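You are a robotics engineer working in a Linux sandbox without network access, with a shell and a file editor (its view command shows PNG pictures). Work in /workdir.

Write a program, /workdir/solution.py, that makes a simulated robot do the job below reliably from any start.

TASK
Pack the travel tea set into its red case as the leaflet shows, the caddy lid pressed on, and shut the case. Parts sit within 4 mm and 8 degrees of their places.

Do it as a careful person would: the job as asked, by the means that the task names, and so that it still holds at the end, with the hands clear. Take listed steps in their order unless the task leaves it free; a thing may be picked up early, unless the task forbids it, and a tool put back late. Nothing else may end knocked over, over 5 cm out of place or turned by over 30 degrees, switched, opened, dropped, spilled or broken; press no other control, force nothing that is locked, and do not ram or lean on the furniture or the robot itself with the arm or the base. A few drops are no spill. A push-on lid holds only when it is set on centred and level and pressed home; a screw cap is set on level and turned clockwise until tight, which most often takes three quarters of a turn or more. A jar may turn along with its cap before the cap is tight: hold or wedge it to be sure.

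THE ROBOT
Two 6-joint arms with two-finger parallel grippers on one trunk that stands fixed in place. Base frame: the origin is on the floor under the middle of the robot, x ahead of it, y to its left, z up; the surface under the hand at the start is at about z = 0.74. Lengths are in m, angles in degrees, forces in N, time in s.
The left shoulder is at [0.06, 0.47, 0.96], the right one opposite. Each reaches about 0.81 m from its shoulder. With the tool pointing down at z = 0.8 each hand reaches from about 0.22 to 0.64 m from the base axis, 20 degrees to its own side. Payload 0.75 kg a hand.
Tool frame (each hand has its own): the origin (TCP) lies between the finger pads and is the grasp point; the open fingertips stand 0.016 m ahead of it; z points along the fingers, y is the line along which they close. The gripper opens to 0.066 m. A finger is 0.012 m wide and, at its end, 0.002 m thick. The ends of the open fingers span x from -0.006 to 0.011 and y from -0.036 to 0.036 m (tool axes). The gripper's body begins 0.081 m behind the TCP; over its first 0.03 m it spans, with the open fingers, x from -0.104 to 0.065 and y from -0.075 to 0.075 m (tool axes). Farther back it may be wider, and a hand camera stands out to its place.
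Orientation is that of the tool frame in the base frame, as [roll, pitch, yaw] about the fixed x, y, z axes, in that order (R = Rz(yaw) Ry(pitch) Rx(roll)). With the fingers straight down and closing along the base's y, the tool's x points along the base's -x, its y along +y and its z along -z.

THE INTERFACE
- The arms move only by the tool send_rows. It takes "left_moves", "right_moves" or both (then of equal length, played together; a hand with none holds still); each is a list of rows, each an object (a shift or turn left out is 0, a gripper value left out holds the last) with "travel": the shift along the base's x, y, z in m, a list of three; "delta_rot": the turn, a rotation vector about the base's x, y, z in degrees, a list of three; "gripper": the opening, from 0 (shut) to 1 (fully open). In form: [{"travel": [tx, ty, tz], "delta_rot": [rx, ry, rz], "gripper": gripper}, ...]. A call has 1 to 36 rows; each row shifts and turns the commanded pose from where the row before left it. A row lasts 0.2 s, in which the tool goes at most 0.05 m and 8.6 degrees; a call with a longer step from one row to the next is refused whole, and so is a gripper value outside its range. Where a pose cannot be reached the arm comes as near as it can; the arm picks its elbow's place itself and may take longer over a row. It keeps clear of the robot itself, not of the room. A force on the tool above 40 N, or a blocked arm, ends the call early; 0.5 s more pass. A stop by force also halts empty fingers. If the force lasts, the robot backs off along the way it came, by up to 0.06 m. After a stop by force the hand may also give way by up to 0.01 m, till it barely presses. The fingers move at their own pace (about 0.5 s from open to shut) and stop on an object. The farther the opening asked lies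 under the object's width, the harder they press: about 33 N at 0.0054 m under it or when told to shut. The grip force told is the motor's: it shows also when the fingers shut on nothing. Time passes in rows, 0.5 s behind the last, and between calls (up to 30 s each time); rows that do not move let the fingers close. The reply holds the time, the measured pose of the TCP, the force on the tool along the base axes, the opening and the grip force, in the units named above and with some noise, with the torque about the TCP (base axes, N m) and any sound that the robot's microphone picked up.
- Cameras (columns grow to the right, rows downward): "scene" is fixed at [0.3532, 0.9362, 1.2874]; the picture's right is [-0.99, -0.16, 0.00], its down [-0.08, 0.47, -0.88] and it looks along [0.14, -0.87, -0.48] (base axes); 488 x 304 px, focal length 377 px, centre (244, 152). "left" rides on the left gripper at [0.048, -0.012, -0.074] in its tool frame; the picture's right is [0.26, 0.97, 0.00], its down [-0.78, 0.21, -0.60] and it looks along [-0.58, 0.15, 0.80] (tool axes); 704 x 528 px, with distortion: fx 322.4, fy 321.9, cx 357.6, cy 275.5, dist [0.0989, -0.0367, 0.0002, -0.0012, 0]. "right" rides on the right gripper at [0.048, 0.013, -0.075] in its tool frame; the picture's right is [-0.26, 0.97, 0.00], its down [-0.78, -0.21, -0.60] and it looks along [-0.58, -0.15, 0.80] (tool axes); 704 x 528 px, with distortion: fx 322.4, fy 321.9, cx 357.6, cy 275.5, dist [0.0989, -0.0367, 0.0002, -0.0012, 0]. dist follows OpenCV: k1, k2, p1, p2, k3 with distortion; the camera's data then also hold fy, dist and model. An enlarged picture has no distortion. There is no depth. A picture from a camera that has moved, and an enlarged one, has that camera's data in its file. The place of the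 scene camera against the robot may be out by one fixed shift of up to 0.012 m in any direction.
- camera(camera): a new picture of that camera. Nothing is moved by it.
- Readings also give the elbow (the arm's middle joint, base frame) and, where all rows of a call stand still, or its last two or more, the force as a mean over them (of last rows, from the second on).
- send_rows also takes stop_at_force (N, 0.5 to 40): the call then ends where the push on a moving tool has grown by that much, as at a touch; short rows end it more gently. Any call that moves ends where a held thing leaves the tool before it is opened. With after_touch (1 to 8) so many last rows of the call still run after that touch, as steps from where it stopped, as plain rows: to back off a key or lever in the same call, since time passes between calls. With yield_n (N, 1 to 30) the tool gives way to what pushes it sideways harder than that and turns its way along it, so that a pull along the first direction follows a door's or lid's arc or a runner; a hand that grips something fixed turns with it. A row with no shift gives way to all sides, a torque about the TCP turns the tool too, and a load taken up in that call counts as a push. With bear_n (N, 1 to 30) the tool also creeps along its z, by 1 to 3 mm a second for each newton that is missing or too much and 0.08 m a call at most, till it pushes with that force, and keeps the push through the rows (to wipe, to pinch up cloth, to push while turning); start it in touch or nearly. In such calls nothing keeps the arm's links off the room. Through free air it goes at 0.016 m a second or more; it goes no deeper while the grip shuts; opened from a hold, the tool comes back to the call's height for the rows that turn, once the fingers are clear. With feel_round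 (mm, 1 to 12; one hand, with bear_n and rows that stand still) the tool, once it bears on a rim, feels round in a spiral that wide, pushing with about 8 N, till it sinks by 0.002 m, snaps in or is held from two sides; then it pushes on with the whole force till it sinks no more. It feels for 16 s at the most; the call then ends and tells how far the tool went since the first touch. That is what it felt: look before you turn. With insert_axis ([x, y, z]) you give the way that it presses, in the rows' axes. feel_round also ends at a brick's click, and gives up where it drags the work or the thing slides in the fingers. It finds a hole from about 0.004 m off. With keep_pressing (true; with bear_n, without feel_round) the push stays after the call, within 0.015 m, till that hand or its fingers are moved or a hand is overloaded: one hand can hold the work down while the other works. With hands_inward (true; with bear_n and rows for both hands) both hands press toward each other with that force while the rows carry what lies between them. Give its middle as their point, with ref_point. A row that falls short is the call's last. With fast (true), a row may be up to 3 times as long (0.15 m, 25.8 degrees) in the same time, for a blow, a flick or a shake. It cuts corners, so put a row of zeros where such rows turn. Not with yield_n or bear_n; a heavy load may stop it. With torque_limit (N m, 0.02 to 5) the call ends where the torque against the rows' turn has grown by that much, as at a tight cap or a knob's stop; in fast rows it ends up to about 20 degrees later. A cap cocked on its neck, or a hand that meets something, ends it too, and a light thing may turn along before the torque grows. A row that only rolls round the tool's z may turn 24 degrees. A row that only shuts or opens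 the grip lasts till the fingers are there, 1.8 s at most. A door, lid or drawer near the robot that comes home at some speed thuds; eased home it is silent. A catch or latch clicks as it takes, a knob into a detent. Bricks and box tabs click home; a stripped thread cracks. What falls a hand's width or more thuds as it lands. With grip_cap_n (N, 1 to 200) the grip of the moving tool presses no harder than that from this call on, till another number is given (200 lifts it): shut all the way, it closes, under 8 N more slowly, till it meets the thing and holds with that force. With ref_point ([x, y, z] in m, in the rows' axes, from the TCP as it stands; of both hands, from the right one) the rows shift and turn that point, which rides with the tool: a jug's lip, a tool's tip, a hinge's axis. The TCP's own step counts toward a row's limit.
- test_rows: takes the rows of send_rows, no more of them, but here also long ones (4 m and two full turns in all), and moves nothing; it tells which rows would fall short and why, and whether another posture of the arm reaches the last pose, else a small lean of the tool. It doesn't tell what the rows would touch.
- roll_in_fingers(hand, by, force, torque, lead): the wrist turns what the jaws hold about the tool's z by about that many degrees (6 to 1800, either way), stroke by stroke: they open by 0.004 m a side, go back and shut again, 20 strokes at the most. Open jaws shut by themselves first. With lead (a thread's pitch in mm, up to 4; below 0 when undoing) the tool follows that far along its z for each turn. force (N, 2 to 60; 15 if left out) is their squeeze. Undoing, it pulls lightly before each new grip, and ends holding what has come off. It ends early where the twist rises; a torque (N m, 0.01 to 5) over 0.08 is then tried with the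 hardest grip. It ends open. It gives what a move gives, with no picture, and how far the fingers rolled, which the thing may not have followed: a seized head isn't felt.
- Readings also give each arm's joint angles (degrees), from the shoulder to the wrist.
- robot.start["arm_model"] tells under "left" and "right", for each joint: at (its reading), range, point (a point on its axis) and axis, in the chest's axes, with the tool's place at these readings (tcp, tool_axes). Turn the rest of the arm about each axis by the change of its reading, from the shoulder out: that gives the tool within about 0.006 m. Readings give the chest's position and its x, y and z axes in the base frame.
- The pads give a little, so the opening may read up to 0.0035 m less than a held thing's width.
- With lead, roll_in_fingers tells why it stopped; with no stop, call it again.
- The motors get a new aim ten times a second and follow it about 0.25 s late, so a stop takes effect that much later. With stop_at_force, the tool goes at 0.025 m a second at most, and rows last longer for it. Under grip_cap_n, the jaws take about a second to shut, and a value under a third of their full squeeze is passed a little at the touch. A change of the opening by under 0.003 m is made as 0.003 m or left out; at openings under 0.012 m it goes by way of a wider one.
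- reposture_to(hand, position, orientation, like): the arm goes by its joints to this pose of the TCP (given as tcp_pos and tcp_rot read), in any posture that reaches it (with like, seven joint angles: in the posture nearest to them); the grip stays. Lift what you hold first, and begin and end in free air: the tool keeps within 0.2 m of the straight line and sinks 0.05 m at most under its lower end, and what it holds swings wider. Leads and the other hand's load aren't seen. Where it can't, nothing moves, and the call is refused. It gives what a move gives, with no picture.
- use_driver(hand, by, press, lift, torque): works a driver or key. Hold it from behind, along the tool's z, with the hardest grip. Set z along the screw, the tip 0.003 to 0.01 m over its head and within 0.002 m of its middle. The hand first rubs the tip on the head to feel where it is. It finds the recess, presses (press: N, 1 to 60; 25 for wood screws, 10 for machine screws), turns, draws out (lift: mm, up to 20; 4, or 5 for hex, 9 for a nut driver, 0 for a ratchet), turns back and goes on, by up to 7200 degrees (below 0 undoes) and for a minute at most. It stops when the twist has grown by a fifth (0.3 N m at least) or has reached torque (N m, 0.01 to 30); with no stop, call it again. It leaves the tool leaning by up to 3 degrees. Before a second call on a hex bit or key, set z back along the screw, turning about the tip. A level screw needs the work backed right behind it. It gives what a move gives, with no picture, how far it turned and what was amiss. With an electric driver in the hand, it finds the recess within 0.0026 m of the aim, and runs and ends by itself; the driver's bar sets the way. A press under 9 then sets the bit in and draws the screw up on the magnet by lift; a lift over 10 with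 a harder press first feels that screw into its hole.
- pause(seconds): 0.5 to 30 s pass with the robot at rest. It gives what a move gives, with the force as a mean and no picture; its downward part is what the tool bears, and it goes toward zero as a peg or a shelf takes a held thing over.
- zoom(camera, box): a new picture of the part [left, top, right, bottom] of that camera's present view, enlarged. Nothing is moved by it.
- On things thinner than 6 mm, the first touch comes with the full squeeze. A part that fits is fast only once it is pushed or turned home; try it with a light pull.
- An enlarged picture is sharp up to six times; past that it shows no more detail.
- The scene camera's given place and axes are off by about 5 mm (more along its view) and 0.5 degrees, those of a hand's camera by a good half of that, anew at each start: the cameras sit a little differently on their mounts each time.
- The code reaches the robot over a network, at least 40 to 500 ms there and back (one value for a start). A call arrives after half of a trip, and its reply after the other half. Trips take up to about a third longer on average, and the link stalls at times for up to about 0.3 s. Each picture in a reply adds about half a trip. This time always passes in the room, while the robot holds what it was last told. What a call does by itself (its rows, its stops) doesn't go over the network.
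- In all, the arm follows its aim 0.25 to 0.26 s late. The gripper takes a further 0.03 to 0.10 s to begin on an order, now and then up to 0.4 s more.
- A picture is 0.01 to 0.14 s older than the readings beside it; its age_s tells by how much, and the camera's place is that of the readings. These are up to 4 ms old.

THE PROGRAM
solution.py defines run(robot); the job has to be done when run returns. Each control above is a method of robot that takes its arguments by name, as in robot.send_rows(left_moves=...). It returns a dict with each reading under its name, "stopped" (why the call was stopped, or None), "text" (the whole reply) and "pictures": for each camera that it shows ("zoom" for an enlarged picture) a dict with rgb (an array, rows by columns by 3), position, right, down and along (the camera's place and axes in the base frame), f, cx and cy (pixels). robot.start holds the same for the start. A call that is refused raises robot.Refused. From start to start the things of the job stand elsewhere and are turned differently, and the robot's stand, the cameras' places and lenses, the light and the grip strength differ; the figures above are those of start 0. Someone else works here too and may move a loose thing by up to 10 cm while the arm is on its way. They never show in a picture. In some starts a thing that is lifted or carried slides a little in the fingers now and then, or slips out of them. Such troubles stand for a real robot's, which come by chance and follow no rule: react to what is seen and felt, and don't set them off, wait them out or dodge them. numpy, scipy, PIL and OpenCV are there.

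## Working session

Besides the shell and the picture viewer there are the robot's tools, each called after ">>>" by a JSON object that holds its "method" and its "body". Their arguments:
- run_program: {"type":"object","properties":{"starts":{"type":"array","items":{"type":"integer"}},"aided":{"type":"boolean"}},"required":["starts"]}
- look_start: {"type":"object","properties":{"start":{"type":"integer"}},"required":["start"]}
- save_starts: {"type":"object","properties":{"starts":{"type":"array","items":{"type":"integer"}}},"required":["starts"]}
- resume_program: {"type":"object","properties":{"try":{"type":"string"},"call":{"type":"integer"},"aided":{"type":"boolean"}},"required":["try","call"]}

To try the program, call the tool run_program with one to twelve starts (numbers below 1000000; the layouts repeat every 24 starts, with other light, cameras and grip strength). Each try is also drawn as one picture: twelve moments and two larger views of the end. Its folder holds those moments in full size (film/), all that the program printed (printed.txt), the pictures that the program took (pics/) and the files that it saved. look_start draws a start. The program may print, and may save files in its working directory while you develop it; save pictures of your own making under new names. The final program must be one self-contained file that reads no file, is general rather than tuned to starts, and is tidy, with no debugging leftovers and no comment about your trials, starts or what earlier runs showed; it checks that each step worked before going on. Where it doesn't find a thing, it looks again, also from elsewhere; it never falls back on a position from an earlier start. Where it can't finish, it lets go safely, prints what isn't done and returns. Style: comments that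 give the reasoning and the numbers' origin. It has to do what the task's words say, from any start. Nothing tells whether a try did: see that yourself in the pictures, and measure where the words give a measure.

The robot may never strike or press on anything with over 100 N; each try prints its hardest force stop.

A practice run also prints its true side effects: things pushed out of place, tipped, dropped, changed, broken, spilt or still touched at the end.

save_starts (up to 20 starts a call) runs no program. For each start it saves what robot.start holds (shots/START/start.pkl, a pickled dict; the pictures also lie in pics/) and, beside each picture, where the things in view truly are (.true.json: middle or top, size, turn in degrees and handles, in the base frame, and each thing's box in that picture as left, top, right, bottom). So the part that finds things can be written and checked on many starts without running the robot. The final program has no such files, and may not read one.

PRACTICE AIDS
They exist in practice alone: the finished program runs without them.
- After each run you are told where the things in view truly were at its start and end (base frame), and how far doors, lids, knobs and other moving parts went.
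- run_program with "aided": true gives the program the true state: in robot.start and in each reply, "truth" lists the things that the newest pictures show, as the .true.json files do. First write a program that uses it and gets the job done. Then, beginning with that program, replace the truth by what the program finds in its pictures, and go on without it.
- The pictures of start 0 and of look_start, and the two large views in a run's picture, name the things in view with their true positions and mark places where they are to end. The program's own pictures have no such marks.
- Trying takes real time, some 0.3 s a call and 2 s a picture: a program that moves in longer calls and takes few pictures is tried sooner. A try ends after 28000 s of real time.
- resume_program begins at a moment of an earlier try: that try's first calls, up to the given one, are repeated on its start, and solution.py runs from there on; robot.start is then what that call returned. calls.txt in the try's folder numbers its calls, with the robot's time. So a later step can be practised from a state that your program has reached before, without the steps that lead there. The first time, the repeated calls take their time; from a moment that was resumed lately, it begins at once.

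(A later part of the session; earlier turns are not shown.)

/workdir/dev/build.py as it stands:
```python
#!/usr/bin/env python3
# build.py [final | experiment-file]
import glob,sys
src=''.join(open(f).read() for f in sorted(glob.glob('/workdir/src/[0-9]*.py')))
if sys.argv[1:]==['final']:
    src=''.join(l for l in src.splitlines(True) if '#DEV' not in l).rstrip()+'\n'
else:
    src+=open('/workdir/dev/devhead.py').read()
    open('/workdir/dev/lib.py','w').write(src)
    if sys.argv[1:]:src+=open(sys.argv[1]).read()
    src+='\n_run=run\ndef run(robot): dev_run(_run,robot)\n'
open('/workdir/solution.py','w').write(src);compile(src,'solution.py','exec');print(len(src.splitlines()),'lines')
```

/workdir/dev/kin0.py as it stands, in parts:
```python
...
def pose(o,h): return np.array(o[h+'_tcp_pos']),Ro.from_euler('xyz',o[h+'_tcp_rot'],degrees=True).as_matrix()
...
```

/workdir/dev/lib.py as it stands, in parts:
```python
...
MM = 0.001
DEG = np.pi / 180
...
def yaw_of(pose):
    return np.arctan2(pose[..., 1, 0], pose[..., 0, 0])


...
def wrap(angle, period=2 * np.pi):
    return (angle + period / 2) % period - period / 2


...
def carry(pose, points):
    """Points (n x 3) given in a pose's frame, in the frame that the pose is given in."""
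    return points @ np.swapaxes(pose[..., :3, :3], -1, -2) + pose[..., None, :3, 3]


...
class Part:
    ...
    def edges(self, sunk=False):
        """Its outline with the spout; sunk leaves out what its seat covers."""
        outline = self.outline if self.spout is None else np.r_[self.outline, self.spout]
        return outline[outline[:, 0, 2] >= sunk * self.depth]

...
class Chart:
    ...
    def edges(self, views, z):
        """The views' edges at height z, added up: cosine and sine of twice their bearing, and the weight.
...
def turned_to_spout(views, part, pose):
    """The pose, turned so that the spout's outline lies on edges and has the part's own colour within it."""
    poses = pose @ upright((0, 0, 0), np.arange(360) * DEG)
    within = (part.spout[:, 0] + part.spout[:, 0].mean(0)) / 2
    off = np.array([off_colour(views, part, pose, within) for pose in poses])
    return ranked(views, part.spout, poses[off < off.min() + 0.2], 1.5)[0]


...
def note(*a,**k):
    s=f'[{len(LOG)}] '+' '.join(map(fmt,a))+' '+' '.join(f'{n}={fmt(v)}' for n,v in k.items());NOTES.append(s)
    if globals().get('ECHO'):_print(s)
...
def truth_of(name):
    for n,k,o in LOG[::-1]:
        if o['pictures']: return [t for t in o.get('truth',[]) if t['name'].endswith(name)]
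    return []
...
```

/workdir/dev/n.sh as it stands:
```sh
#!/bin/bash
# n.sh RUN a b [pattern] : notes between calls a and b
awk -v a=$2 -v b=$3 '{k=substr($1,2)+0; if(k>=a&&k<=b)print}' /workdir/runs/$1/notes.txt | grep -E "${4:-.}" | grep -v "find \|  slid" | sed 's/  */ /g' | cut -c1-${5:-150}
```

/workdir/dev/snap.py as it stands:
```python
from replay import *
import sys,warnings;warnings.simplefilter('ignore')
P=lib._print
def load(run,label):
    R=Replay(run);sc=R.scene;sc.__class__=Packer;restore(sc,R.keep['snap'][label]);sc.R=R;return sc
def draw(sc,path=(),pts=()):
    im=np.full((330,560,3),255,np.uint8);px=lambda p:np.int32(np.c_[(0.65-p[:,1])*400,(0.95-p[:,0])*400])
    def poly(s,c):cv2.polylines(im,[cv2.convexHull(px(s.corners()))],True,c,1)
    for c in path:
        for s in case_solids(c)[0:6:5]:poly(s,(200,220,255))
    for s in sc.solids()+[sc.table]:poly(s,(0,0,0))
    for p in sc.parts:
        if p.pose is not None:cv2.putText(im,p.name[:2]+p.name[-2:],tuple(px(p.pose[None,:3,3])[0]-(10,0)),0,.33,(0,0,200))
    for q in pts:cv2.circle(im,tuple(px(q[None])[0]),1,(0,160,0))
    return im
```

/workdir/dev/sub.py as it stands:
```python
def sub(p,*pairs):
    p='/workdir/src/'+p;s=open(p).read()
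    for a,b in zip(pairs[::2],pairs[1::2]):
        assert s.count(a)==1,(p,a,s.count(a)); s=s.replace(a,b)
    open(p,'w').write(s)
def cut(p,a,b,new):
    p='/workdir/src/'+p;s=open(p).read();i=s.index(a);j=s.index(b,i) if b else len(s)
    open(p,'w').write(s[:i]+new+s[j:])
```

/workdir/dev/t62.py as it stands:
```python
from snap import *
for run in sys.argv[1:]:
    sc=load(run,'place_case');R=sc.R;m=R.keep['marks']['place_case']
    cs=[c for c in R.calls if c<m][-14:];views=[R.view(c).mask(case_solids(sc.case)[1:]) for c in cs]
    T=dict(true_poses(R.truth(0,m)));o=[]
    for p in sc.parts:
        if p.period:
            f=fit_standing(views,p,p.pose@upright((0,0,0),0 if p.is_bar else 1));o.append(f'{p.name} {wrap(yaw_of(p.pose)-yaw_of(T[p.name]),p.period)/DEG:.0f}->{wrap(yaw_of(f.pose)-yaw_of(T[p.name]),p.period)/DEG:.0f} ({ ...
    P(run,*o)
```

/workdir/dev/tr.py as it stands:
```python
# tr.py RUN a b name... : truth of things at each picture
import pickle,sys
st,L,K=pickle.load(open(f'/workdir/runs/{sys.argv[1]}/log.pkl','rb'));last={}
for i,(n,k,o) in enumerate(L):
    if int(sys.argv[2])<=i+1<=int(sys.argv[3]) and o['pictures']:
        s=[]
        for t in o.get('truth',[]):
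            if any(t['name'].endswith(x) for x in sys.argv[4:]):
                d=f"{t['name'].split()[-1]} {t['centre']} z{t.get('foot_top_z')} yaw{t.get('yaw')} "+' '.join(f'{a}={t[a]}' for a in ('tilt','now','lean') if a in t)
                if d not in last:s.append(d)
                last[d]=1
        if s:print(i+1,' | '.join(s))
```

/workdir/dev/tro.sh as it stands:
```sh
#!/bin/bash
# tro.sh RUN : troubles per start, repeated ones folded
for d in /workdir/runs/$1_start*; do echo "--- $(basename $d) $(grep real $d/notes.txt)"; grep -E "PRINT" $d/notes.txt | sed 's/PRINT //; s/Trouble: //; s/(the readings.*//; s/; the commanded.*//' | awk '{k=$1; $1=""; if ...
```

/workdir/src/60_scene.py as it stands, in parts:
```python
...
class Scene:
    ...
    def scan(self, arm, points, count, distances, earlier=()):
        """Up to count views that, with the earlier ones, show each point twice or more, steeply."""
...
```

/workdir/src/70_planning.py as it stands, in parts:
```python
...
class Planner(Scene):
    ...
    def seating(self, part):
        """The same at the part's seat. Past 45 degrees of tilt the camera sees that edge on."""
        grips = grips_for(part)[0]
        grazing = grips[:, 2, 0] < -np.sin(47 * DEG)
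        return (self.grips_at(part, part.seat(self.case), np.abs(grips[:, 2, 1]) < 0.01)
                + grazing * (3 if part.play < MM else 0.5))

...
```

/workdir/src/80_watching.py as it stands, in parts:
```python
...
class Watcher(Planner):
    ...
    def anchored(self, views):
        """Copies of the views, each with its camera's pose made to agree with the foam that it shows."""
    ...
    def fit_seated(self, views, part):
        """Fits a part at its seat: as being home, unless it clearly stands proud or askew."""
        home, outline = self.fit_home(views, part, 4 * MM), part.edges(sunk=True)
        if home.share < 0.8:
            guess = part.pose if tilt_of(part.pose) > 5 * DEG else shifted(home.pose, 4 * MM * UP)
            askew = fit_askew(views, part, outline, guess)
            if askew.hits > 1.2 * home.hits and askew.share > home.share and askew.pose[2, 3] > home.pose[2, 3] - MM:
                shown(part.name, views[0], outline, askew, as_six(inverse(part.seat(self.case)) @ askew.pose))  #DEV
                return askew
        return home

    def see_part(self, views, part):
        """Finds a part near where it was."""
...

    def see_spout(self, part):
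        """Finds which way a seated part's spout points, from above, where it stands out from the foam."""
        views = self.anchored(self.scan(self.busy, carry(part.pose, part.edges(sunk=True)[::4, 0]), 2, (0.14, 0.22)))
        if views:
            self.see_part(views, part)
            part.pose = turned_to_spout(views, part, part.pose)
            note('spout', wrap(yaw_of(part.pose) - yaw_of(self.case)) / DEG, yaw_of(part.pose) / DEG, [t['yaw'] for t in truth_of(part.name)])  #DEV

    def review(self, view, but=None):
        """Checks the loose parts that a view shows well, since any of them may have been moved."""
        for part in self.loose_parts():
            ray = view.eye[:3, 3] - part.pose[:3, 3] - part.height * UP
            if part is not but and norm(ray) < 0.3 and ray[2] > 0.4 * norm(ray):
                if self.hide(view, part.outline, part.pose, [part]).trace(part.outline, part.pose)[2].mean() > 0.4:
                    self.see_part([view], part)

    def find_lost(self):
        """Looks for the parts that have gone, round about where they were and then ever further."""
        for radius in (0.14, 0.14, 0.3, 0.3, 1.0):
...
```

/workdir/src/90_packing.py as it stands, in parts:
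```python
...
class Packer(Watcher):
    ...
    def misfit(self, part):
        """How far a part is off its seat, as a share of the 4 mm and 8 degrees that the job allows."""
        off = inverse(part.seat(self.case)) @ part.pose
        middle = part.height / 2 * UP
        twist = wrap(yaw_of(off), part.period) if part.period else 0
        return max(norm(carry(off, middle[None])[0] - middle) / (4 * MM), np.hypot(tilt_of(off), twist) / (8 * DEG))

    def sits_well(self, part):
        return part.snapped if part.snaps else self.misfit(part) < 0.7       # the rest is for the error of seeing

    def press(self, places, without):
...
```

```bash
cd /workdir/dev && python3 - <<'E'
from sub import *
sub('80_watching.py',"if askew.hits > 1.2 * home.hits and askew.share > home.share and askew.pose[2, 3] > home.pose[2, 3] - MM:",
"if askew.hits > max(1.2 * home.hits, 20) and askew.share > 0.55 and askew.pose[2, 3] > home.pose[2, 3] - MM:")
cut('80_watching.py',"    def see_spout","    def review",'''    def see_from_above(self, part, close_view):
        """A second look at a seated part, from where all of it shows and a spout stands out from the foam."""
        views = self.anchored(self.scan(self.busy, carry(part.pose, part.edges(sunk=True)[::4, 0]), 2, (0.14, 0.22)))
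        self.see_part(views + [close_view], part)
        if views and part.spout is not None:
            part.pose = turned_to_spout(views, part, part.pose)
        note('above', part.name, self.misfit(part), wrap(yaw_of(part.pose) - yaw_of(self.case)) / DEG, yaw_of(part.pose) / DEG, [t['yaw'] for t in truth_of(part.name)])  #DEV

''')
sub('90_packing.py','''        self.see_part([view], part)
        if part.spout is not None:
            self.see_spout(part)
''','''        if not part.period:
            self.see_part([view], part)
        if part.period or not (part.is_tight or self.sits_well(part)):
            self.see_from_above(part, view)
''','''        return part.snapped if part.snaps else self.misfit(part) < 0.7       # the rest is for the error of seeing
''','''        """A tight fit centres its part by itself; the others leave some of the allowance for the error of seeing."""
        return part.snapped if part.snaps else self.misfit(part) < (1 if part.is_tight else 0.7)
''')
E
python3 build.py; cat t52.py; (python3 t52.py 025_start13 025_start15 025_start18 025_start23 > /tmp/a.txt 2>&1 &  python3 t62.py $(cd ../runs; ls -d 025_start*) ; wait; cut -c1-200 /tmp/a.txt)
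```

```text
2389 lines
# dry planning of the whole job from a survey snapshot: t52.py RUN...
from snap import *
def bring(sc,part,arm,grip,via):
    e=Rotation.from_matrix(grip[:3,:3]@DOWN).as_euler('ZYX',degrees=True)
    OUT.append(f"{part.name}{'>' if via is not None else ''}{arm.side[0].upper()}{-e[1]:.0f}"+(f"/{e[2]:.0f}" if abs(e[2])>1 else ''))
    part.pose=part.seat(sc.case) if via is None else via;sc.busy=arm
def stroke(sc,path):
    k=sc.plan_stroke(path)[3];sc.put_case(path[k-1]);OUT.append(f'STROKE{k}{fmt(sc.case[:2,3])}');return path[k:]
def press_home(sc,part):sc.plan_push(carry(part.pose,part.height*UP[None]),[part]);part.snapped=part.snaps
Packer.bring,Packer.stroke,Packer.press_home=bring,stroke,press_home
for run in sys.argv[1:]:
    OUT=[];sc=load(run,'place_case');t0=time.time()
    try:
        sc.place_case();sc.sort_cups()
        for p in sc.parts:sc.pack(p)
        OUT.append('lid%.1f'%sc.plan_lid()[0])
    except Trouble as t:OUT.append('FAIL '+str(t))
    P(run,round(time.time()-t0),', '.join(OUT))
025_start11 tongs -0->-0 (0.72) scoop -1->-1 (0.67) teapot -1->-1 (0.57) jug 0->0 (0.72)
025_start13 tongs 0->0 (0.68) scoop 0->0 (0.65) teapot 1->1 (0.68) jug 1->1 (0.76)
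025_start15 tongs -0->-0 (0.66) scoop -0->-0 (0.76) teapot -1->-1 (0.65) jug 0->0 (0.71)
025_start16 tongs -1->-1 (0.58) scoop -1->-1 (0.81) teapot -2->-2 (0.63) jug -1->-1 (0.73)
025_start17 tongs -1->-0 (0.69) scoop 1->0 (0.58) teapot -10->-10 (0.60) jug 0->0 (0.70)
025_start18 tongs 0->0 (0.74) scoop -0->-0 (0.60) teapot 0->0 (0.67) jug -0->-0 (0.70)
025_start19 tongs -0->-0 (0.59) scoop -0->-0 (0.70) teapot 0->0 (0.53) jug 1->1 (0.55)
025_start2 tongs 0->0 (0.69) scoop 0->0 (0.53) teapot 0->0 (0.64) jug 0->0 (0.73)
025_start20 tongs 0->0 (0.72) scoop 0->0 (0.61) teapot -0->-0 (0.66) jug -1->-1 (0.76)
025_start21 tongs -1->-1 (0.72) scoop -1->-1 (0.80) teapot -1->-0 (0.71) jug -1->-1 (0.65)
025_start22 tongs -0->-0 (0.70) scoop 0->0 (0.57) teapot -0->-0 (0.67) jug -0->-0 (0.71)
025_start23 tongs -1->-1 (0.75) scoop -1->-1 (0.57) teapot -0->-0 (0.66) jug -1->-1 (0.68)
025_start13 44 basket>L10, cup 1>L5, STROKE10[0.38,0.], tongsL-20, scoopR5, teapotR35, basketL10, teapot lidR30, jugL10, strainerR15, caddyL25, stopperL25, caddy lidR10, cup 1L10, cup 2L10, cup 3R10, 
025_start15 77 STROKE33[0.4,-0.01], STROKE12[0.38,-0.04], tongsL-0, scoopR5, teapotR35, basketL10, teapot lidR20, jugL20, strainerR35, caddyL-35, stopperL35, caddy lidR10, cup 1L10, cup 2L5, cup 3R10,
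025_start18 45 tongsL-0, scoopR10, teapot>R5, teapotL15, basketL15, teapot lidR50, jugL25, strainerR35, caddyL55, stopperL45, caddy lidR10, cup 1L10, cup 2L10, cup 3R35, cup 4R10, lid0.5
025_start23 62 tongsL10, scoopR10, teapot>R10, teapotR45, basketL10, teapot lidR40, jugL20, strainerR40, caddyL45, stopperL35, caddy lidR5, cup 1L10, cup 2L10, cup 3R10, cup 4R5, lid0.5
```

```bash
cd /workdir/dev && python3 - <<'E'
from sub import *
sub('70_planning.py',"grazing * (3 if part.play < MM else 0.5))","np.where(grazing, np.inf if part.play < MM else 0.5, 0))")
E
python3 build.py; python3 t52.py 025_start18; rm -rf /tmp/src_026; cp -r ../src /tmp/src_026
```

```text
2389 lines
025_start18 45 tongsL-0, scoopR10, teapot>R5, teapotL15, basketL15, teapot lidR50, jugL25, strainerR35, caddy>L5, caddyR20, stopperL45, caddy lidR10, cup 1L10, cup 2L10, cup 3R35, cup 4R10, lid0.5
```

>>> {"method": "run_program", "body": {"starts": [25,27,28,31,33,38,37,45,39,16,29,30], "aided": true}}

```text
start 25: the program ran to its end; ended at 1263 s after 948 calls; force stops 0; side effects: none; picture: runs/026_start25/film.png
truly, at the start (base frame, m): tea case middle [0.489, -0.226, 0.756], turned -86.0 degrees; clay teapot middle [0.329, -0.45, 0.769], turned -64.0 degrees; infuser basket middle [0.62, -0.006, 0.762], turned 65.0 degrees; porcelain jug middle [0.483, 0.105, 0.774], turned 81.0 degrees; brass strainer middle [0.463, -0.445, 0.752], turned -99.0 degrees; small tea caddy middle [0.451, 0.212, 0.77], turned -26.0 degrees; caddy stopper middle [0.632, 0.122, 0.75], turned -132.0 degrees; small tea cup middle [0.524, 0.012, 0.758], turned 169.0 degrees; small tea cup middle [0.341, 0.219, 0.758], turned 120.0 degrees; small tea cup middle [0.687, -0.476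, 0.758], turned 120.0 degrees; small tea cup middle [0.498, -0.636, 0.758], turned -1.0 degrees; bamboo tongs middle [0.566, 0.241, 0.748], turned -103.0 degrees; bamboo scoop middle [0.593, -0.458, 0.748], turned -134.0 degrees; caddy lid middle [0.364, -0.585, 0.756], turned 14.0 degrees; tea case lid middle [0.682, -0.213, 0.874], turned to 102.0 degrees (shut 0.0, open 102.0)
truly, at the end (base frame, m): tea case middle [0.45, -0.218, 0.756], turned -79.0 degrees; clay teapot middle [0.48, -0.111, 0.783], turned -79.0 degrees; infuser basket middle [0.486, -0.109, 0.798], turned 98.0 degrees; teapot lid middle [0.486, -0.108, 0.826], turned -42.0 degrees; porcelain jug middle [0.5, -0.202, 0.787], turned -78.0 degrees; brass strainer middle [0.504, -0.201, 0.818], turned -47.0 degrees; small tea caddy middle [0.522, -0.288, 0.784], turned -66.0 degrees; small tea cup middle [0.365, -0.125, 0.772], turned 49.0 degrees; small tea cup middle [0.407, -0.337, 0.772], turned 39.0 degrees; bamboo tongs middle [0.434, -0.162, 0.771], turned -78.0 degrees; bamboo scoop middle [0.464, -0.306, 0.771], turned -78.0 degrees; caddy lid middle [0.522, -0.288, 0.818], turned 125.0 degrees; tea case lid middle [0.447, -0.218, 0.829], turned to -0.0 degrees (shut 0.0, open 102.0)
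truly, parts that move: tea case lid turns from 0 (shut) to 102 (open) degrees: 102 at the start, -0 to 102 on the way, -0 at the end
The tea set is packed and the case is shut.

start 27: the program ran to its end; ended at 499 s after 158 calls; force stops 0; side effects: none; picture: runs/026_start27/film.png
truly, at the start (base frame, m): tea case middle [0.418, -0.01, 0.756], turned -83.0 degrees; clay teapot middle [0.318, -0.262, 0.769], turned 133.0 degrees; infuser basket middle [0.519, 0.233, 0.762], turned 35.0 degrees; teapot lid middle [0.43, -0.478, 0.752], turned -77.0 degrees; porcelain jug middle [0.287, 0.306, 0.774], turned -58.0 degrees; brass strainer middle [0.413, -0.287, 0.752], turned 9.0 degrees; small tea caddy middle [0.338, 0.21, 0.77], turned 151.0 degrees; caddy stopper middle [0.503, 0.495, 0.75], turned 53.0 degrees; small tea cup middle [0.381, 0.295, 0.758], turned -63.0 degrees; small tea cup middle [0.383, 0.444, 0.758], turned 40.0 degrees; small tea cup middle [0.547, -0.24, 0.758], turned 8.0 degrees; small tea cup middle [0.298, -0.41, 0.758], turned 46.0 degrees; bamboo tongs middle [0.585, 0.484, 0.748], turned 91.0 degrees; bamboo scoop middle [0.7, -0.268, 0.748], turned 127.0 degrees; caddy lid middle [0.486, -0.399, 0.756], turned -22.0 degrees; tea case lid middle [0.61, 0.012, 0.874], turned to 102.0 degrees (shut 0.0, open 102.0)
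truly, at the end (base frame, m): tea case middle [0.421, -0.013, 0.756], turned -84.0 degrees; clay teapot middle [0.318, -0.262, 0.769], turned 133.0 degrees; infuser basket middle [0.519, 0.233, 0.762], turned 35.0 degrees; teapot lid middle [0.43, -0.478, 0.752], turned -77.0 degrees; porcelain jug middle [0.287, 0.306, 0.774], turned -58.0 degrees; brass strainer middle [0.413, -0.287, 0.752], turned 9.0 degrees; small tea caddy middle [0.338, 0.21, 0.77], turned 151.0 degrees; caddy stopper middle [0.503, 0.495, 0.75], turned 53.0 degrees; small tea cup middle [0.381, 0.295, 0.758], turned -63.0 degrees; small tea cup middle [0.383, 0.444, 0.758], turned 40.0 degrees; small tea cup middle [0.547, -0.24, 0.758], turned 8.0 degrees; small tea cup middle [0.298, -0.41, 0.758], turned 46.0 degrees; bamboo tongs middle [0.411, 0.044, 0.771], turned -83.0 degrees; bamboo scoop middle [0.7, -0.268, 0.748], turned 127.0 degrees; caddy lid middle [0.486, -0.399, 0.756], turned -22.0 degrees
truly, parts that move: tea case lid turns from 0 (shut) to 102 (open) degrees: 102 at the start, 102 to 102 on the way, 102 at the end
Not done, as no way on was found. The case is not shut. Not

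start 28: the program ran to its end; ended at 1285 s after 787 calls; force stops 0; side effects: none; picture: runs/026_start28/film.png
truly, at the start (base frame, m): tea case middle [0.41, -0.06, 0.756], turned -90.0 degrees; clay teapot middle [0.435, -0.472, 0.769], turned -164.0 degrees; infuser basket middle [0.527, 0.176, 0.762], turned 121.0 degrees; teapot lid middle [0.581, -0.265, 0.752], turned 152.0 degrees; porcelain jug middle [0.263, 0.16, 0.774], turned 84.0 degrees; brass strainer middle [0.341, -0.269, 0.752], turned 79.0 degrees; small tea caddy middle [0.346, 0.151, 0.77], turned 91.0 degrees; caddy stopper middle [0.44, 0.141, 0.75], turned 148.0 degrees; small tea cup middle [0.315, 0.362, 0.758], turned -157.0 degrees; small tea cup middle [0.36, 0.246, 0.758], turned 20.0 degrees; small tea cup middle [0.423, -0.309, 0.758], turned -15.0 degrees; small tea cup middle [0.325, -0.462, 0.758], turned 95.0 degrees; bamboo tongs middle [0.448, 0.31, 0.748], turned -102.0 degrees; bamboo scoop middle [0.552, -0.426, 0.748], turned 40.0 degrees; caddy lid middle [0.292, -0.383, 0.756], turned -122.0 degrees; tea case lid middle [0.603, -0.06, 0.874], turned to 102.0 degrees (shut 0.0, open 102.0)
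truly, at the end (base frame, m): tea case middle [0.409, -0.057, 0.756], turned -91.0 degrees; clay teapot middle [0.462, 0.04, 0.783], turned -91.0 degrees; infuser basket middle [0.469, 0.04, 0.798], turned 102.0 degrees; teapot lid middle [0.469, 0.04, 0.826], turned 146.0 degrees; porcelain jug middle [0.462, -0.053, 0.787], turned -87.0 degrees; brass strainer middle [0.462, -0.05, 0.825], turned 48.0 degrees; small tea caddy middle [0.467, -0.141, 0.784], turned 92.0 degrees; small tea cup middle [0.346, 0.053, 0.772], turned 163.0 degrees; small tea cup middle [0.345, -0.02, 0.772], turned -2.0 degrees; small tea cup middle [0.344, -0.093, 0.772], turned 13.0 degrees; bamboo tongs middle [0.405, 0.001, 0.771], turned -91.0 degrees; bamboo scoop middle [0.404, -0.147, 0.771], turned 89.0 degrees; caddy lid middle [0.467, -0.141, 0.818], turned -91.0 degrees; tea case lid middle [0.407, -0.057, 0.829], turned to -0.0 degrees (shut 0.0, open 102.0)
truly, parts that move: tea case lid turns from 0 (shut) to 102 (open) degrees: 102 at the start, -0 to 102 on the way, -0 at the end
The tea set is packed and the case is shut.

start 31: the program ran to its end; ended at 1618 s after 1007 calls; force stops 0; side effects: none; picture: runs/026_start31/film.png
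truly, at the start (base frame, m): tea case middle [0.476, -0.021, 0.756], turned -95.0 degrees; clay teapot middle [0.369, -0.31, 0.769], turned 157.0 degrees; infuser basket middle [0.444, 0.328, 0.762], turned 101.0 degrees; teapot lid middle [0.428, -0.547, 0.752], turned 20.0 degrees; porcelain jug middle [0.403, 0.214, 0.774], turned -110.0 degrees; brass strainer middle [0.578, -0.436, 0.752], turned -165.0 degrees; small tea caddy middle [0.305, 0.113, 0.77], turned 75.0 degrees; caddy stopper middle [0.519, 0.387, 0.75], turned 104.0 degrees; small tea cup middle [0.533, 0.198, 0.758], turned -10.0 degrees; small tea cup middle [0.326, 0.443, 0.758], turned 175.0 degrees; small tea cup middle [0.618, -0.234, 0.758], turned 98.0 degrees; small tea cup middle [0.526, -0.279, 0.758], turned 73.0 degrees; bamboo tongs middle [0.626, 0.309, 0.748], turned -139.0 degrees; bamboo scoop middle [0.372, -0.419, 0.748], turned -92.0 degrees; caddy lid middle [0.721, -0.285, 0.756], turned -178.0 degrees; tea case lid middle [0.669, -0.037, 0.874], turned to 102.0 degrees (shut 0.0, open 102.0)
truly, at the end (base frame, m): tea case middle [0.472, -0.015, 0.756], turned -97.0 degrees; clay teapot middle [0.535, 0.075, 0.783], turned -97.0 degrees; infuser basket middle [0.542, 0.075, 0.798], turned 113.0 degrees; teapot lid middle [0.542, 0.075, 0.826], turned 151.0 degrees; porcelain jug middle [0.526, -0.015, 0.787], turned -97.0 degrees; brass strainer middle [0.532, -0.016, 0.818], turned -157.0 degrees; small tea caddy middle [0.518, -0.106, 0.784], turned 53.0 degrees; small tea cup middle [0.413, 0.029, 0.772], turned -38.0 degrees; small tea cup middle [0.422, 0.1, 0.772], turned 138.0 degrees; small tea cup middle [0.404, -0.042, 0.772], turned 62.0 degrees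; small tea cup middle [0.394, -0.114, 0.772], turned 94.0 degrees; bamboo tongs middle [0.476, 0.042, 0.771], turned -97.0 degrees; bamboo scoop middle [0.457, -0.103, 0.771], turned -98.0 degrees; caddy lid middle [0.518, -0.106, 0.818], turned -130.0 degrees
truly, parts that move: tea case lid turns from 0 (shut) to 102 (open) degrees: 102 at the start, -0 to 102 on the way, -0 at the end
The tea set is packed and the case is shut.

start 33: the program ran to its end; ended at 1208 s after 912 calls; force stops 0; side effects: none; picture: runs/026_start33/film.png
truly, at the start (base frame, m): tea case middle [0.428, -0.062, 0.756], turned -88.0 degrees; clay teapot middle [0.314, -0.326, 0.769], turned -32.0 degrees; infuser basket middle [0.535, 0.142, 0.762], turned -2.0 degrees; porcelain jug middle [0.298, 0.36, 0.774], turned -100.0 degrees; brass strainer middle [0.408, -0.297, 0.752], turned -7.0 degrees; small tea caddy middle [0.384, 0.251, 0.77], turned 32.0 degrees; caddy stopper middle [0.302, 0.241, 0.75], turned -9.0 degrees; small tea cup middle [0.422, 0.164, 0.758], turned 3.0 degrees; small tea cup middle [0.478, 0.386, 0.758], turned 0.0 degrees; small tea cup middle [0.575, -0.306, 0.758], turned 99.0 degrees; small tea cup middle [0.306, -0.454, 0.758], turned -121.0 degrees; bamboo tongs middle [0.579, 0.291, 0.748], turned 77.0 degrees; bamboo scoop middle [0.428, -0.402, 0.748], turned 71.0 degrees; caddy lid middle [0.512, -0.43, 0.756], turned 108.0 degrees; tea case lid middle [0.622, -0.056, 0.874], turned to 102.0 degrees (shut 0.0, open 102.0)
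truly, at the end (base frame, m): tea case middle [0.423, -0.064, 0.756], turned -90.0 degrees; clay teapot middle [0.475, 0.034, 0.783], turned -90.0 degrees; infuser basket middle [0.482, 0.034, 0.798], turned 46.0 degrees; teapot lid middle [0.483, 0.034, 0.826], turned 12.0 degrees; porcelain jug middle [0.475, -0.057, 0.787], turned -94.0 degrees; brass strainer middle [0.48, -0.057, 0.818], turned -17.0 degrees; small tea caddy middle [0.481, -0.149, 0.784], turned 28.0 degrees; small tea cup middle [0.36, -0.028, 0.772], turned -19.0 degrees; small tea cup middle [0.359, 0.045, 0.772], turned -46.0 degrees; small tea cup middle [0.359, -0.101, 0.772], turned 113.0 degrees; small tea cup middle [0.358, -0.172, 0.772], turned -82.0 degrees; bamboo tongs middle [0.419, -0.006, 0.771], turned -90.0 degrees; bamboo scoop middle [0.417, -0.155, 0.771], turned 90.0 degrees; caddy lid middle [0.481, -0.149, 0.818], turned 141.0 degrees; tea case lid middle [0.421, -0.064, 0.829], turned to -0.0 degrees (shut 0.0, open 102.0)
truly, parts that move: tea case lid turns from 0 (shut) to 102 (open) degrees: 102 at the start, -0 to 102 on the way, -0 at the end
The tea set is packed and the case is shut.

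start 38: the program ran to its end; ended at 1876 s after 1048 calls; force stops 0; side effects: none; picture: runs/026_start38/film.png
truly, at the start (base frame, m): tea case middle [0.632, -0.089, 0.756], turned 179.0 degrees; clay teapot middle [0.335, -0.151, 0.769], turned 45.0 degrees; infuser basket middle [0.481, 0.126, 0.762], turned -59.0 degrees; teapot lid middle [0.293, -0.55, 0.752], turned 13.0 degrees; porcelain jug middle [0.319, 0.338, 0.774], turned -168.0 degrees; small tea caddy middle [0.364, 0.064, 0.77], turned -131.0 degrees; caddy stopper middle [0.43, 0.445, 0.75], turned 7.0 degrees; small tea cup middle [0.284, 0.166, 0.758], turned 139.0 degrees; small tea cup middle [0.314, -0.026, 0.758], turned -86.0 degrees; small tea cup middle [0.445, -0.293, 0.758], turned -58.0 degrees; small tea cup middle [0.334, -0.463, 0.758], turned -151.0 degrees; bamboo tongs middle [0.556, 0.267, 0.748], turned -109.0 degrees; bamboo scoop middle [0.382, -0.563, 0.748], turned -101.0 degrees; caddy lid middle [0.426, -0.377, 0.756], turned 120.0 degrees; tea case lid middle [0.627, -0.283, 0.874], turned to 102.0 degrees (shut 0.0, open 102.0)
truly, at the end (base frame, m): tea case middle [0.426, -0.062, 0.756], turned -101.0 degrees; clay teapot middle [0.495, 0.025, 0.783], turned -100.0 degrees; infuser basket middle [0.502, 0.025, 0.798], turned -33.0 degrees; teapot lid middle [0.501, 0.025, 0.826], turned 148.0 degrees; porcelain jug middle [0.479, -0.066, 0.787], turned -101.0 degrees; brass strainer middle [0.485, -0.066, 0.818], turned -35.0 degrees; small tea caddy middle [0.468, -0.155, 0.784], turned -169.0 degrees; small tea cup middle [0.371, -0.016, 0.772], turned 141.0 degrees; small tea cup middle [0.384, 0.055, 0.772], turned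 -80.0 degrees; small tea cup middle [0.356, -0.086, 0.772], turned 41.0 degrees; small tea cup middle [0.343, -0.156, 0.772], turned -112.0 degrees; bamboo tongs middle [0.432, -0.005, 0.771], turned -101.0 degrees; bamboo scoop middle [0.404, -0.15, 0.771], turned 79.0 degrees; caddy lid middle [0.468, -0.155, 0.818], turned 143.0 degrees; tea case lid middle [0.424, -0.062, 0.829], turned to -0.0 degrees (shut 0.0, open 102.0)
truly, parts that move: tea case lid turns from 0 (shut) to 102 (open) degrees: 102 at the start, -0 to 102 on the way, -0 at the end
The tea set is packed and the case is shut.

start 37: the program ran to its end; ended at 1734 s after 973 calls; force stops 0; side effects: none; picture: runs/026_start37/film.png
truly, at the start (base frame, m): tea case middle [0.389, -0.061, 0.756], turned -94.0 degrees; clay teapot middle [0.326, -0.353, 0.769], turned 148.0 degrees; infuser basket middle [0.506, 0.214, 0.762], turned 77.0 degrees; teapot lid middle [0.45, -0.302, 0.752], turned -77.0 degrees; porcelain jug middle [0.297, 0.258, 0.774], turned -143.0 degrees; small tea caddy middle [0.535, 0.312, 0.77], turned -85.0 degrees; caddy stopper middle [0.407, 0.426, 0.75], turned -147.0 degrees; small tea cup middle [0.404, 0.219, 0.758], turned 63.0 degrees; small tea cup middle [0.291, 0.166, 0.758], turned 174.0 degrees; small tea cup middle [0.516, -0.402, 0.758], turned -163.0 degrees; small tea cup middle [0.397, -0.454, 0.758], turned 176.0 degrees; bamboo tongs middle [0.597, 0.258, 0.748], turned 89.0 degrees; bamboo scoop middle [0.545, -0.543, 0.748], turned 99.0 degrees; caddy lid middle [0.305, -0.471, 0.756], turned 179.0 degrees; tea case lid middle [0.582, -0.075, 0.874], turned to 102.0 degrees (shut 0.0, open 102.0); leaflet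 middle [0.742, 0.381, 0.873], turned -85.0 degrees
truly, at the end (base frame, m): tea case middle [0.371, -0.003, 0.756], turned -84.0 degrees; clay teapot middle [0.411, 0.101, 0.783], turned -86.0 degrees; infuser basket middle [0.419, 0.102, 0.798], turned 55.0 degrees; teapot lid middle [0.42, 0.102, 0.826], turned 4.0 degrees; porcelain jug middle [0.424, 0.008, 0.787], turned -83.0 degrees; brass strainer middle [0.429, 0.008, 0.818], turned -125.0 degrees; small tea caddy middle [0.438, -0.079, 0.784], turned -105.0 degrees; small tea cup middle [0.304, 0.026, 0.772], turned 31.0 degrees; small tea cup middle [0.295, 0.098, 0.772], turned 170.0 degrees; small tea cup middle [0.311, -0.047, 0.772], turned -118.0 degrees; small tea cup middle [0.319, -0.118, 0.772], turned -130.0 degrees; bamboo tongs middle [0.361, 0.055, 0.771], turned -83.0 degrees; bamboo scoop middle [0.377, -0.092, 0.771], turned -83.0 degrees; caddy lid middle [0.438, -0.079, 0.818], turned -124.0 degrees; leaflet middle [0.742, 0.381, 0.873], turned -85.0 degrees
truly, parts that move: tea case lid turns from 0 (shut) to 102 (open) degrees: 102 at the start, -0 to 102 on the way, -0 at the end
The tea set is packed and the case is shut.

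start 45: the program ran to its end; ended at 1313 s after 944 calls; force stops 0; side effects: none; picture: runs/026_start45/film.png
truly, at the start (base frame, m): tea case middle [0.379, -0.059, 0.756], turned -85.0 degrees; clay teapot middle [0.44, -0.291, 0.769], turned -11.0 degrees; infuser basket middle [0.609, 0.059, 0.762], turned 168.0 degrees; teapot lid middle [0.347, -0.372, 0.752], turned 30.0 degrees; porcelain jug middle [0.379, 0.31, 0.774], turned 36.0 degrees; brass strainer middle [0.515, -0.509, 0.752], turned -151.0 degrees; small tea caddy middle [0.373, 0.206, 0.77], turned 87.0 degrees; caddy stopper middle [0.296, 0.252, 0.75], turned -167.0 degrees; small tea cup middle [0.481, 0.164, 0.758], turned 75.0 degrees; small tea cup middle [0.497, 0.446, 0.758], turned -147.0 degrees; small tea cup middle [0.283, -0.502, 0.758], turned 178.0 degrees; bamboo tongs middle [0.588, 0.173, 0.748], turned -134.0 degrees; bamboo scoop middle [0.528, -0.37, 0.748], turned -81.0 degrees; caddy lid middle [0.369, -0.523, 0.756], turned -134.0 degrees; tea case lid middle [0.571, -0.043, 0.874], turned to 102.0 degrees (shut 0.0, open 102.0); leaflet middle [0.763, 0.22, 0.873], turned -87.0 degrees
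truly, at the end (base frame, m): tea case middle [0.384, -0.14, 0.756], turned -87.0 degrees; clay teapot middle [0.431, -0.04, 0.783], turned -88.0 degrees; infuser basket middle [0.439, -0.04, 0.798], turned -162.0 degrees; teapot lid middle [0.439, -0.04, 0.826], turned 70.0 degrees; porcelain jug middle [0.436, -0.131, 0.787], turned -87.0 degrees; brass strainer middle [0.442, -0.13, 0.818], turned -105.0 degrees; small tea caddy middle [0.446, -0.22, 0.784], turned 34.0 degrees; small tea cup middle [0.317, -0.107, 0.772], turned 47.0 degrees; small tea cup middle [0.315, -0.036, 0.772], turned 155.0 degrees; bamboo tongs middle [0.377, -0.082, 0.771], turned -87.0 degrees; bamboo scoop middle [0.385, -0.231, 0.771], turned 93.0 degrees; caddy lid middle [0.446, -0.22, 0.818], turned -12.0 degrees; tea case lid middle [0.382, -0.14, 0.829], turned to -0.0 degrees (shut 0.0, open 102.0)
truly, parts that move: tea case lid turns from 0 (shut) to 102 (open) degrees: 102 at the start, -0 to 102 on the way, -0 at the end
The tea set is packed and the case is shut.

start 39: the program ran to its end; ended at 879 s after 525 calls; force stops 1, the hardest at 40 N; side effects: none; picture: runs/026_start39/film.png
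truly, at the start (base frame, m): tea case middle [0.504, -0.048, 0.756], turned 94.0 degrees; clay teapot middle [0.29, -0.391, 0.769], turned -92.0 degrees; infuser basket middle [0.576, 0.382, 0.762], turned -84.0 degrees; teapot lid middle [0.425, -0.318, 0.752], turned 167.0 degrees; porcelain jug middle [0.322, 0.373, 0.774], turned 149.0 degrees; brass strainer middle [0.587, -0.282, 0.752], turned 61.0 degrees; small tea caddy middle [0.412, 0.337, 0.77], turned 10.0 degrees; caddy stopper middle [0.484, 0.298, 0.75], turned 158.0 degrees; small tea cup middle [0.355, 0.219, 0.758], turned 151.0 degrees; small tea cup middle [0.501, 0.408, 0.758], turned 80.0 degrees; small tea cup middle [0.563, -0.391, 0.758], turned -30.0 degrees; bamboo tongs middle [0.604, 0.201, 0.748], turned 102.0 degrees; bamboo scoop middle [0.475, -0.479, 0.748], turned 82.0 degrees; caddy lid middle [0.275, -0.54, 0.756], turned 54.0 degrees; tea case lid middle [0.311, -0.063, 0.874], turned to 102.0 degrees (shut 0.0, open 102.0); leaflet middle [0.739, 0.335, 0.873], turned -90.0 degrees
truly, at the end (base frame, m): tea case middle [0.411, -0.027, 0.756], turned -153.0 degrees; clay teapot middle [0.632, -0.464, 0.769], turned 157.0 degrees; infuser basket middle [0.576, 0.382, 0.762], turned -84.0 degrees; teapot lid middle [0.425, -0.318, 0.752], turned 167.0 degrees; porcelain jug middle [0.322, 0.373, 0.774], turned 149.0 degrees; small tea caddy middle [0.412, 0.337, 0.77], turned 10.0 degrees; caddy stopper middle [0.484, 0.298, 0.75], turned 158.0 degrees; small tea cup middle [0.355, 0.219, 0.758], turned 151.0 degrees; small tea cup middle [0.501, 0.408, 0.758], turned 80.0 degrees; small tea cup middle [0.563, -0.391, 0.758], turned -30.0 degrees; small tea cup middle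 [0.376, -0.536, 0.758], turned 155.0 degrees; bamboo tongs middle [0.462, 0.003, 0.771], turned -153.0 degrees; bamboo scoop middle [0.328, -0.065, 0.771], turned 27.0 degrees; caddy lid middle [0.275, -0.54, 0.756], turned 54.0 degrees; tea case lid middle [0.499, -0.199, 0.874], turned to 102.0 degrees (shut 0.0, open 102.0)
truly, parts that move: tea case lid turns from 0 (shut) to 102 (open) degrees: 102 at the start, 102 to 102 on the way, 102 at the end
Not done, as no way on was found. The case is not shut. Not

start 16: the program ran to its end; ended at 1382 s after 948 calls; force stops 0; side effects: none; picture: runs/026_start16/film.png
truly, at the start (base frame, m): tea case middle [0.382, -0.072, 0.756], turned -92.0 degrees; clay teapot middle [0.418, -0.316, 0.769], turned -92.0 degrees; infuser basket middle [0.627, 0.266, 0.762], turned 90.0 degrees; teapot lid middle [0.435, -0.598, 0.752], turned 71.0 degrees; porcelain jug middle [0.316, 0.304, 0.774], turned 7.0 degrees; brass strainer middle [0.37, -0.438, 0.752], turned -7.0 degrees; small tea caddy middle [0.631, 0.172, 0.77], turned 147.0 degrees; caddy stopper middle [0.373, 0.448, 0.75], turned -102.0 degrees; small tea cup middle [0.475, 0.157, 0.758], turned -112.0 degrees; small tea cup middle [0.632, 0.377, 0.758], turned 168.0 degrees; small tea cup middle [0.305, -0.328, 0.758], turned 63.0 degrees; bamboo tongs middle [0.449, 0.414, 0.748], turned -77.0 degrees; bamboo scoop middle [0.288, -0.514, 0.748], turned 65.0 degrees; caddy lid middle [0.738, -0.194, 0.756], turned -3.0 degrees; tea case lid middle [0.575, -0.08, 0.874], turned to 102.0 degrees (shut 0.0, open 102.0); leaflet middle [0.794, 0.322, 0.873], turned -86.0 degrees
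truly, at the end (base frame, m): tea case middle [0.38, -0.071, 0.756], turned -93.0 degrees; clay teapot middle [0.437, 0.024, 0.783], turned -88.0 degrees; infuser basket middle [0.443, 0.025, 0.798], turned 65.0 degrees; teapot lid middle [0.443, 0.025, 0.826], turned -167.0 degrees; porcelain jug middle [0.433, -0.067, 0.787], turned -93.0 degrees; brass strainer middle [0.439, -0.067, 0.818], turned 32.0 degrees; small tea caddy middle [0.435, -0.156, 0.784], turned 94.0 degrees; small tea cup middle [0.318, -0.031, 0.772], turned -146.0 degrees; small tea cup middle [0.323, 0.041, 0.772], turned 125.0 degrees; small tea cup middle [0.312, -0.175, 0.772], turned 34.0 degrees; bamboo tongs middle [0.379, -0.011, 0.771], turned -93.0 degrees; bamboo scoop middle [0.374, -0.16, 0.771], turned -93.0 degrees; caddy lid middle [0.435, -0.156, 0.818], turned 32.0 degrees; tea case lid middle [0.378, -0.07, 0.829], turned to -0.0 degrees (shut 0.0, open 102.0)
truly, parts that move: tea case lid turns from 0 (shut) to 102 (open) degrees: 102 at the start, 0 to 102 on the way, -0 at the end
The tea set is packed and the case is shut.

start 29: the program ran to its end; ended at 1152 s after 864 calls; force stops 0; side effects: none; picture: runs/026_start29/film.png
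truly, at the start (base frame, m): tea case middle [0.512, -0.039, 0.756], turned -86.0 degrees; clay teapot middle [0.283, -0.167, 0.769], turned -20.0 degrees; infuser basket middle [0.472, 0.274, 0.762], turned 38.0 degrees; teapot lid middle [0.331, -0.475, 0.752], turned 174.0 degrees; porcelain jug middle [0.368, 0.248, 0.774], turned 167.0 degrees; brass strainer middle [0.552, -0.479, 0.752], turned -153.0 degrees; small tea caddy middle [0.281, 0.232, 0.77], turned -31.0 degrees; caddy stopper middle [0.442, 0.46, 0.75], turned -5.0 degrees; small tea cup middle [0.569, 0.481, 0.758], turned -65.0 degrees; small tea cup middle [0.339, 0.105, 0.758], turned 164.0 degrees; small tea cup middle [0.697, -0.209, 0.758], turned -165.0 degrees; small tea cup middle [0.395, -0.328, 0.758], turned -99.0 degrees; bamboo tongs middle [0.477, 0.374, 0.748], turned 5.0 degrees; bamboo scoop middle [0.298, -0.294, 0.748], turned -67.0 degrees; caddy lid middle [0.512, -0.289, 0.756], turned 6.0 degrees; tea case lid middle [0.705, -0.026, 0.874], turned to 102.0 degrees (shut 0.0, open 102.0)
truly, at the end (base frame, m): tea case middle [0.378, 0.004, 0.756], turned -82.0 degrees; clay teapot middle [0.415, 0.108, 0.783], turned -84.0 degrees; infuser basket middle [0.423, 0.11, 0.798], turned 10.0 degrees; teapot lid middle [0.424, 0.11, 0.826], turned -57.0 degrees; porcelain jug middle [0.43, 0.017, 0.787], turned -82.0 degrees; brass strainer middle [0.436, 0.018, 0.818], turned -102.0 degrees; small tea caddy middle [0.447, -0.071, 0.784], turned 14.0 degrees; small tea cup middle [0.299, 0.103, 0.772], turned -121.0 degrees; small tea cup middle [0.31, 0.032, 0.772], turned 153.0 degrees; small tea cup middle [0.329, -0.111, 0.772], turned -74.0 degrees; bamboo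 tongs middle [0.366, 0.061, 0.771], turned -83.0 degrees; bamboo scoop middle [0.386, -0.085, 0.771], turned 98.0 degrees; caddy lid middle [0.447, -0.071, 0.818], turned 33.0 degrees
truly, parts that move: tea case lid turns from 0 (shut) to 102 (open) degrees: 102 at the start, 0 to 102 on the way, -0 at the end
The tea set is packed and the case is shut.

start 30: the program ran to its end; ended at 1221 s after 876 calls; force stops 0; side effects: none; picture: runs/026_start30/film.png
truly, at the start (base frame, m): tea case middle [0.463, -0.005, 0.756], turned -88.0 degrees; clay teapot middle [0.321, -0.262, 0.769], turned -26.0 degrees; infuser basket middle [0.587, 0.215, 0.762], turned 69.0 degrees; teapot lid middle [0.4, -0.428, 0.752], turned -125.0 degrees; porcelain jug middle [0.325, 0.301, 0.774], turned -171.0 degrees; brass strainer middle [0.49, -0.259, 0.752], turned -82.0 degrees; small tea caddy middle [0.334, 0.205, 0.77], turned -80.0 degrees; caddy stopper middle [0.347, 0.391, 0.75], turned 150.0 degrees; small tea cup middle [0.473, 0.215, 0.758], turned -114.0 degrees; small tea cup middle [0.447, 0.298, 0.758], turned 59.0 degrees; small tea cup middle [0.53, -0.337, 0.758], turned -167.0 degrees; small tea cup middle [0.307, -0.372, 0.758], turned 149.0 degrees; bamboo tongs middle [0.606, 0.288, 0.748], turned 175.0 degrees; bamboo scoop middle [0.73, -0.309, 0.748], turned 71.0 degrees; caddy lid middle [0.627, -0.241, 0.756], turned 72.0 degrees; tea case lid middle [0.656, 0.003, 0.874], turned to 102.0 degrees (shut 0.0, open 102.0)
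truly, at the end (base frame, m): tea case middle [0.461, -0.005, 0.756], turned -88.0 degrees; clay teapot middle [0.509, 0.094, 0.783], turned -89.0 degrees; infuser basket middle [0.515, 0.094, 0.798], turned 56.0 degrees; teapot lid middle [0.516, 0.095, 0.826], turned 127.0 degrees; porcelain jug middle [0.514, 0.002, 0.787], turned -89.0 degrees; brass strainer middle [0.52, 0.003, 0.818], turned -27.0 degrees; small tea caddy middle [0.521, -0.088, 0.784], turned -142.0 degrees; small tea cup middle [0.396, 0.029, 0.772], turned -136.0 degrees; small tea cup middle [0.392, 0.101, 0.772], turned 31.0 degrees; small tea cup middle [0.399, -0.043, 0.772], turned -134.0 degrees; bamboo tongs middle [0.456, 0.051, 0.771], turned -88.0 degrees; bamboo scoop middle [0.46, -0.096, 0.771], turned 92.0 degrees; caddy lid middle [0.521, -0.088, 0.818], turned 70.0 degrees
truly, parts that move: tea case lid turns from 0 (shut) to 102 (open) degrees: 102 at the start, -0 to 102 on the way, -0 at the end
The tea set is packed and the case is shut.
```

```bash
cd /workdir/dev; ls ../runs/026_start28 ../runs/026_start28/film | tr '\n' ' '; echo; ./tro.sh 026 110; ./n.sh 026_start28 0 2000 'strainer|====' | grep -A9 -E "pack strainer|inspect" | grep -v "pack c\|pack sto"; python3 tr.py 026_start28 300 800 strainer
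```

```text
../runs/026_start28: calls.txt film film.png log.pkl notes.txt pics printed.txt solution.py  ../runs/026_start28/film: 00_0s.png 01_44s.png 02_80s.png 03_136s.png 04_223s.png 05_307s.png 06_474s.png 07_652s.png 08_848s.png 09_992s.png 10_1159s.png 11_1285s.png 
--- 026_start16 [948] real 1748.52 cpu 118.91 
[658]  the right arm has no clear way x1
[946]  The tea set is packed and the case is shut. x1
--- 026_start25 [948] real 1652.41 cpu 142.51 
[946]  The tea set is packed and the case is shut. x1
--- 026_start27 [158] real 1104.86 cpu 413.99 
[130]  something is in the way of the fingers x1
[134]  there is no place for the case at which all can be reached x6
[154]  Not done, as no way on was found. The case is not shut. Not packed: tongs, scoop, teapot, basket, teapo
--- 026_start28 [787] real 1594.67 cpu 100.83 
[249]  the teapot lid is not where it was x1
[785]  The tea set is packed and the case is shut. x1
--- 026_start29 [864] real 1606.26 cpu 121.09 
[334]  the basket is not where it was x1
[862]  The tea set is packed and the case is shut. x1
--- 026_start30 [876] real 1658.76 cpu 126.32 
[419]  the strainer is not where it was x1
[874]  The tea set is packed and the case is shut. x1
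--- 026_start31 [1007] real 2030.17 cpu 133.12 
[900]  the teapot lid has left its place x1
[1005]  The tea set is packed and the case is shut. x1
--- 026_start33 [912] real 1587.60 cpu 110.41 
[252]  the teapot lid is not where it was x1
[502]  the case is not where it was x1
[910]  The tea set is packed and the case is shut. x1
--- 026_start37 [973] real 2074.55 cpu 138.92 
[201]  the scoop is not where it was x1
[508]  the right arm: stopped in row 6 (right hand): the held thing left the tool x1
[881]  the scoop has left its place x1
[971]  The tea set is packed and the case is shut. x1
--- 026_start38 [1048] real 2244.66 cpu 200.19 
[283]  the tongs is not where it was x1
[943]  the teapot lid has left its place x1
[1046]  The tea set is packed and the case is shut. x1
--- 026_start39 [525] real 1211.80 cpu 141.62 
[121]  the left arm: stopped in row 4 (left hand): the force on the tool passed its limit at 40 N x1
[378]  the right arm has no clear way x7
[504]  Not done, as no way on was found. The case is not shut. Not packed: teapot, basket, teapot lid, jug, st
--- 026_start45 [944] real 1708.67 cpu 174.02 
[942]  The tea set is packed and the case is shut. x1
[372] ===== pack strainer t 654.40 
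[372] plan strainer right cost=0.15 direct=0.15 grip=[0.,5.,0.] via=None
[375] see strainer 107/110 [0.5,-0.6,1.5,0.,-0.,-0.] 
[382] see strainer 96/105 [-0.2,-0.4,-0.,-0.,0.,0.] 
[420] see strainer 104/111 [-0.8,0.9,-0.,-0.,0.,100.1] 
--
[736] ===== inspect t 1183.60 
[742] see strainer 181/262 [-0.5,1.2,-0.,-0.,0.,101.9] 
[742] ===== shut t 1194.00 
301 strainer [0.341, -0.269, 0.752] z[0.74, 0.764] yaw79.0 tilt=0
385 strainer [0.341, -0.27, 0.773] z[0.761, 0.785] yaw79.0 tilt=1
387 strainer [0.47, -0.056, 0.856] z[0.844, 0.868] yaw91.0 tilt=0
396 strainer [0.468, -0.05, 0.84] z[0.828, 0.852] yaw91.0 tilt=0
420 strainer [0.469, -0.052, 0.818] z[0.806, 0.83] yaw91.0 tilt=0
```

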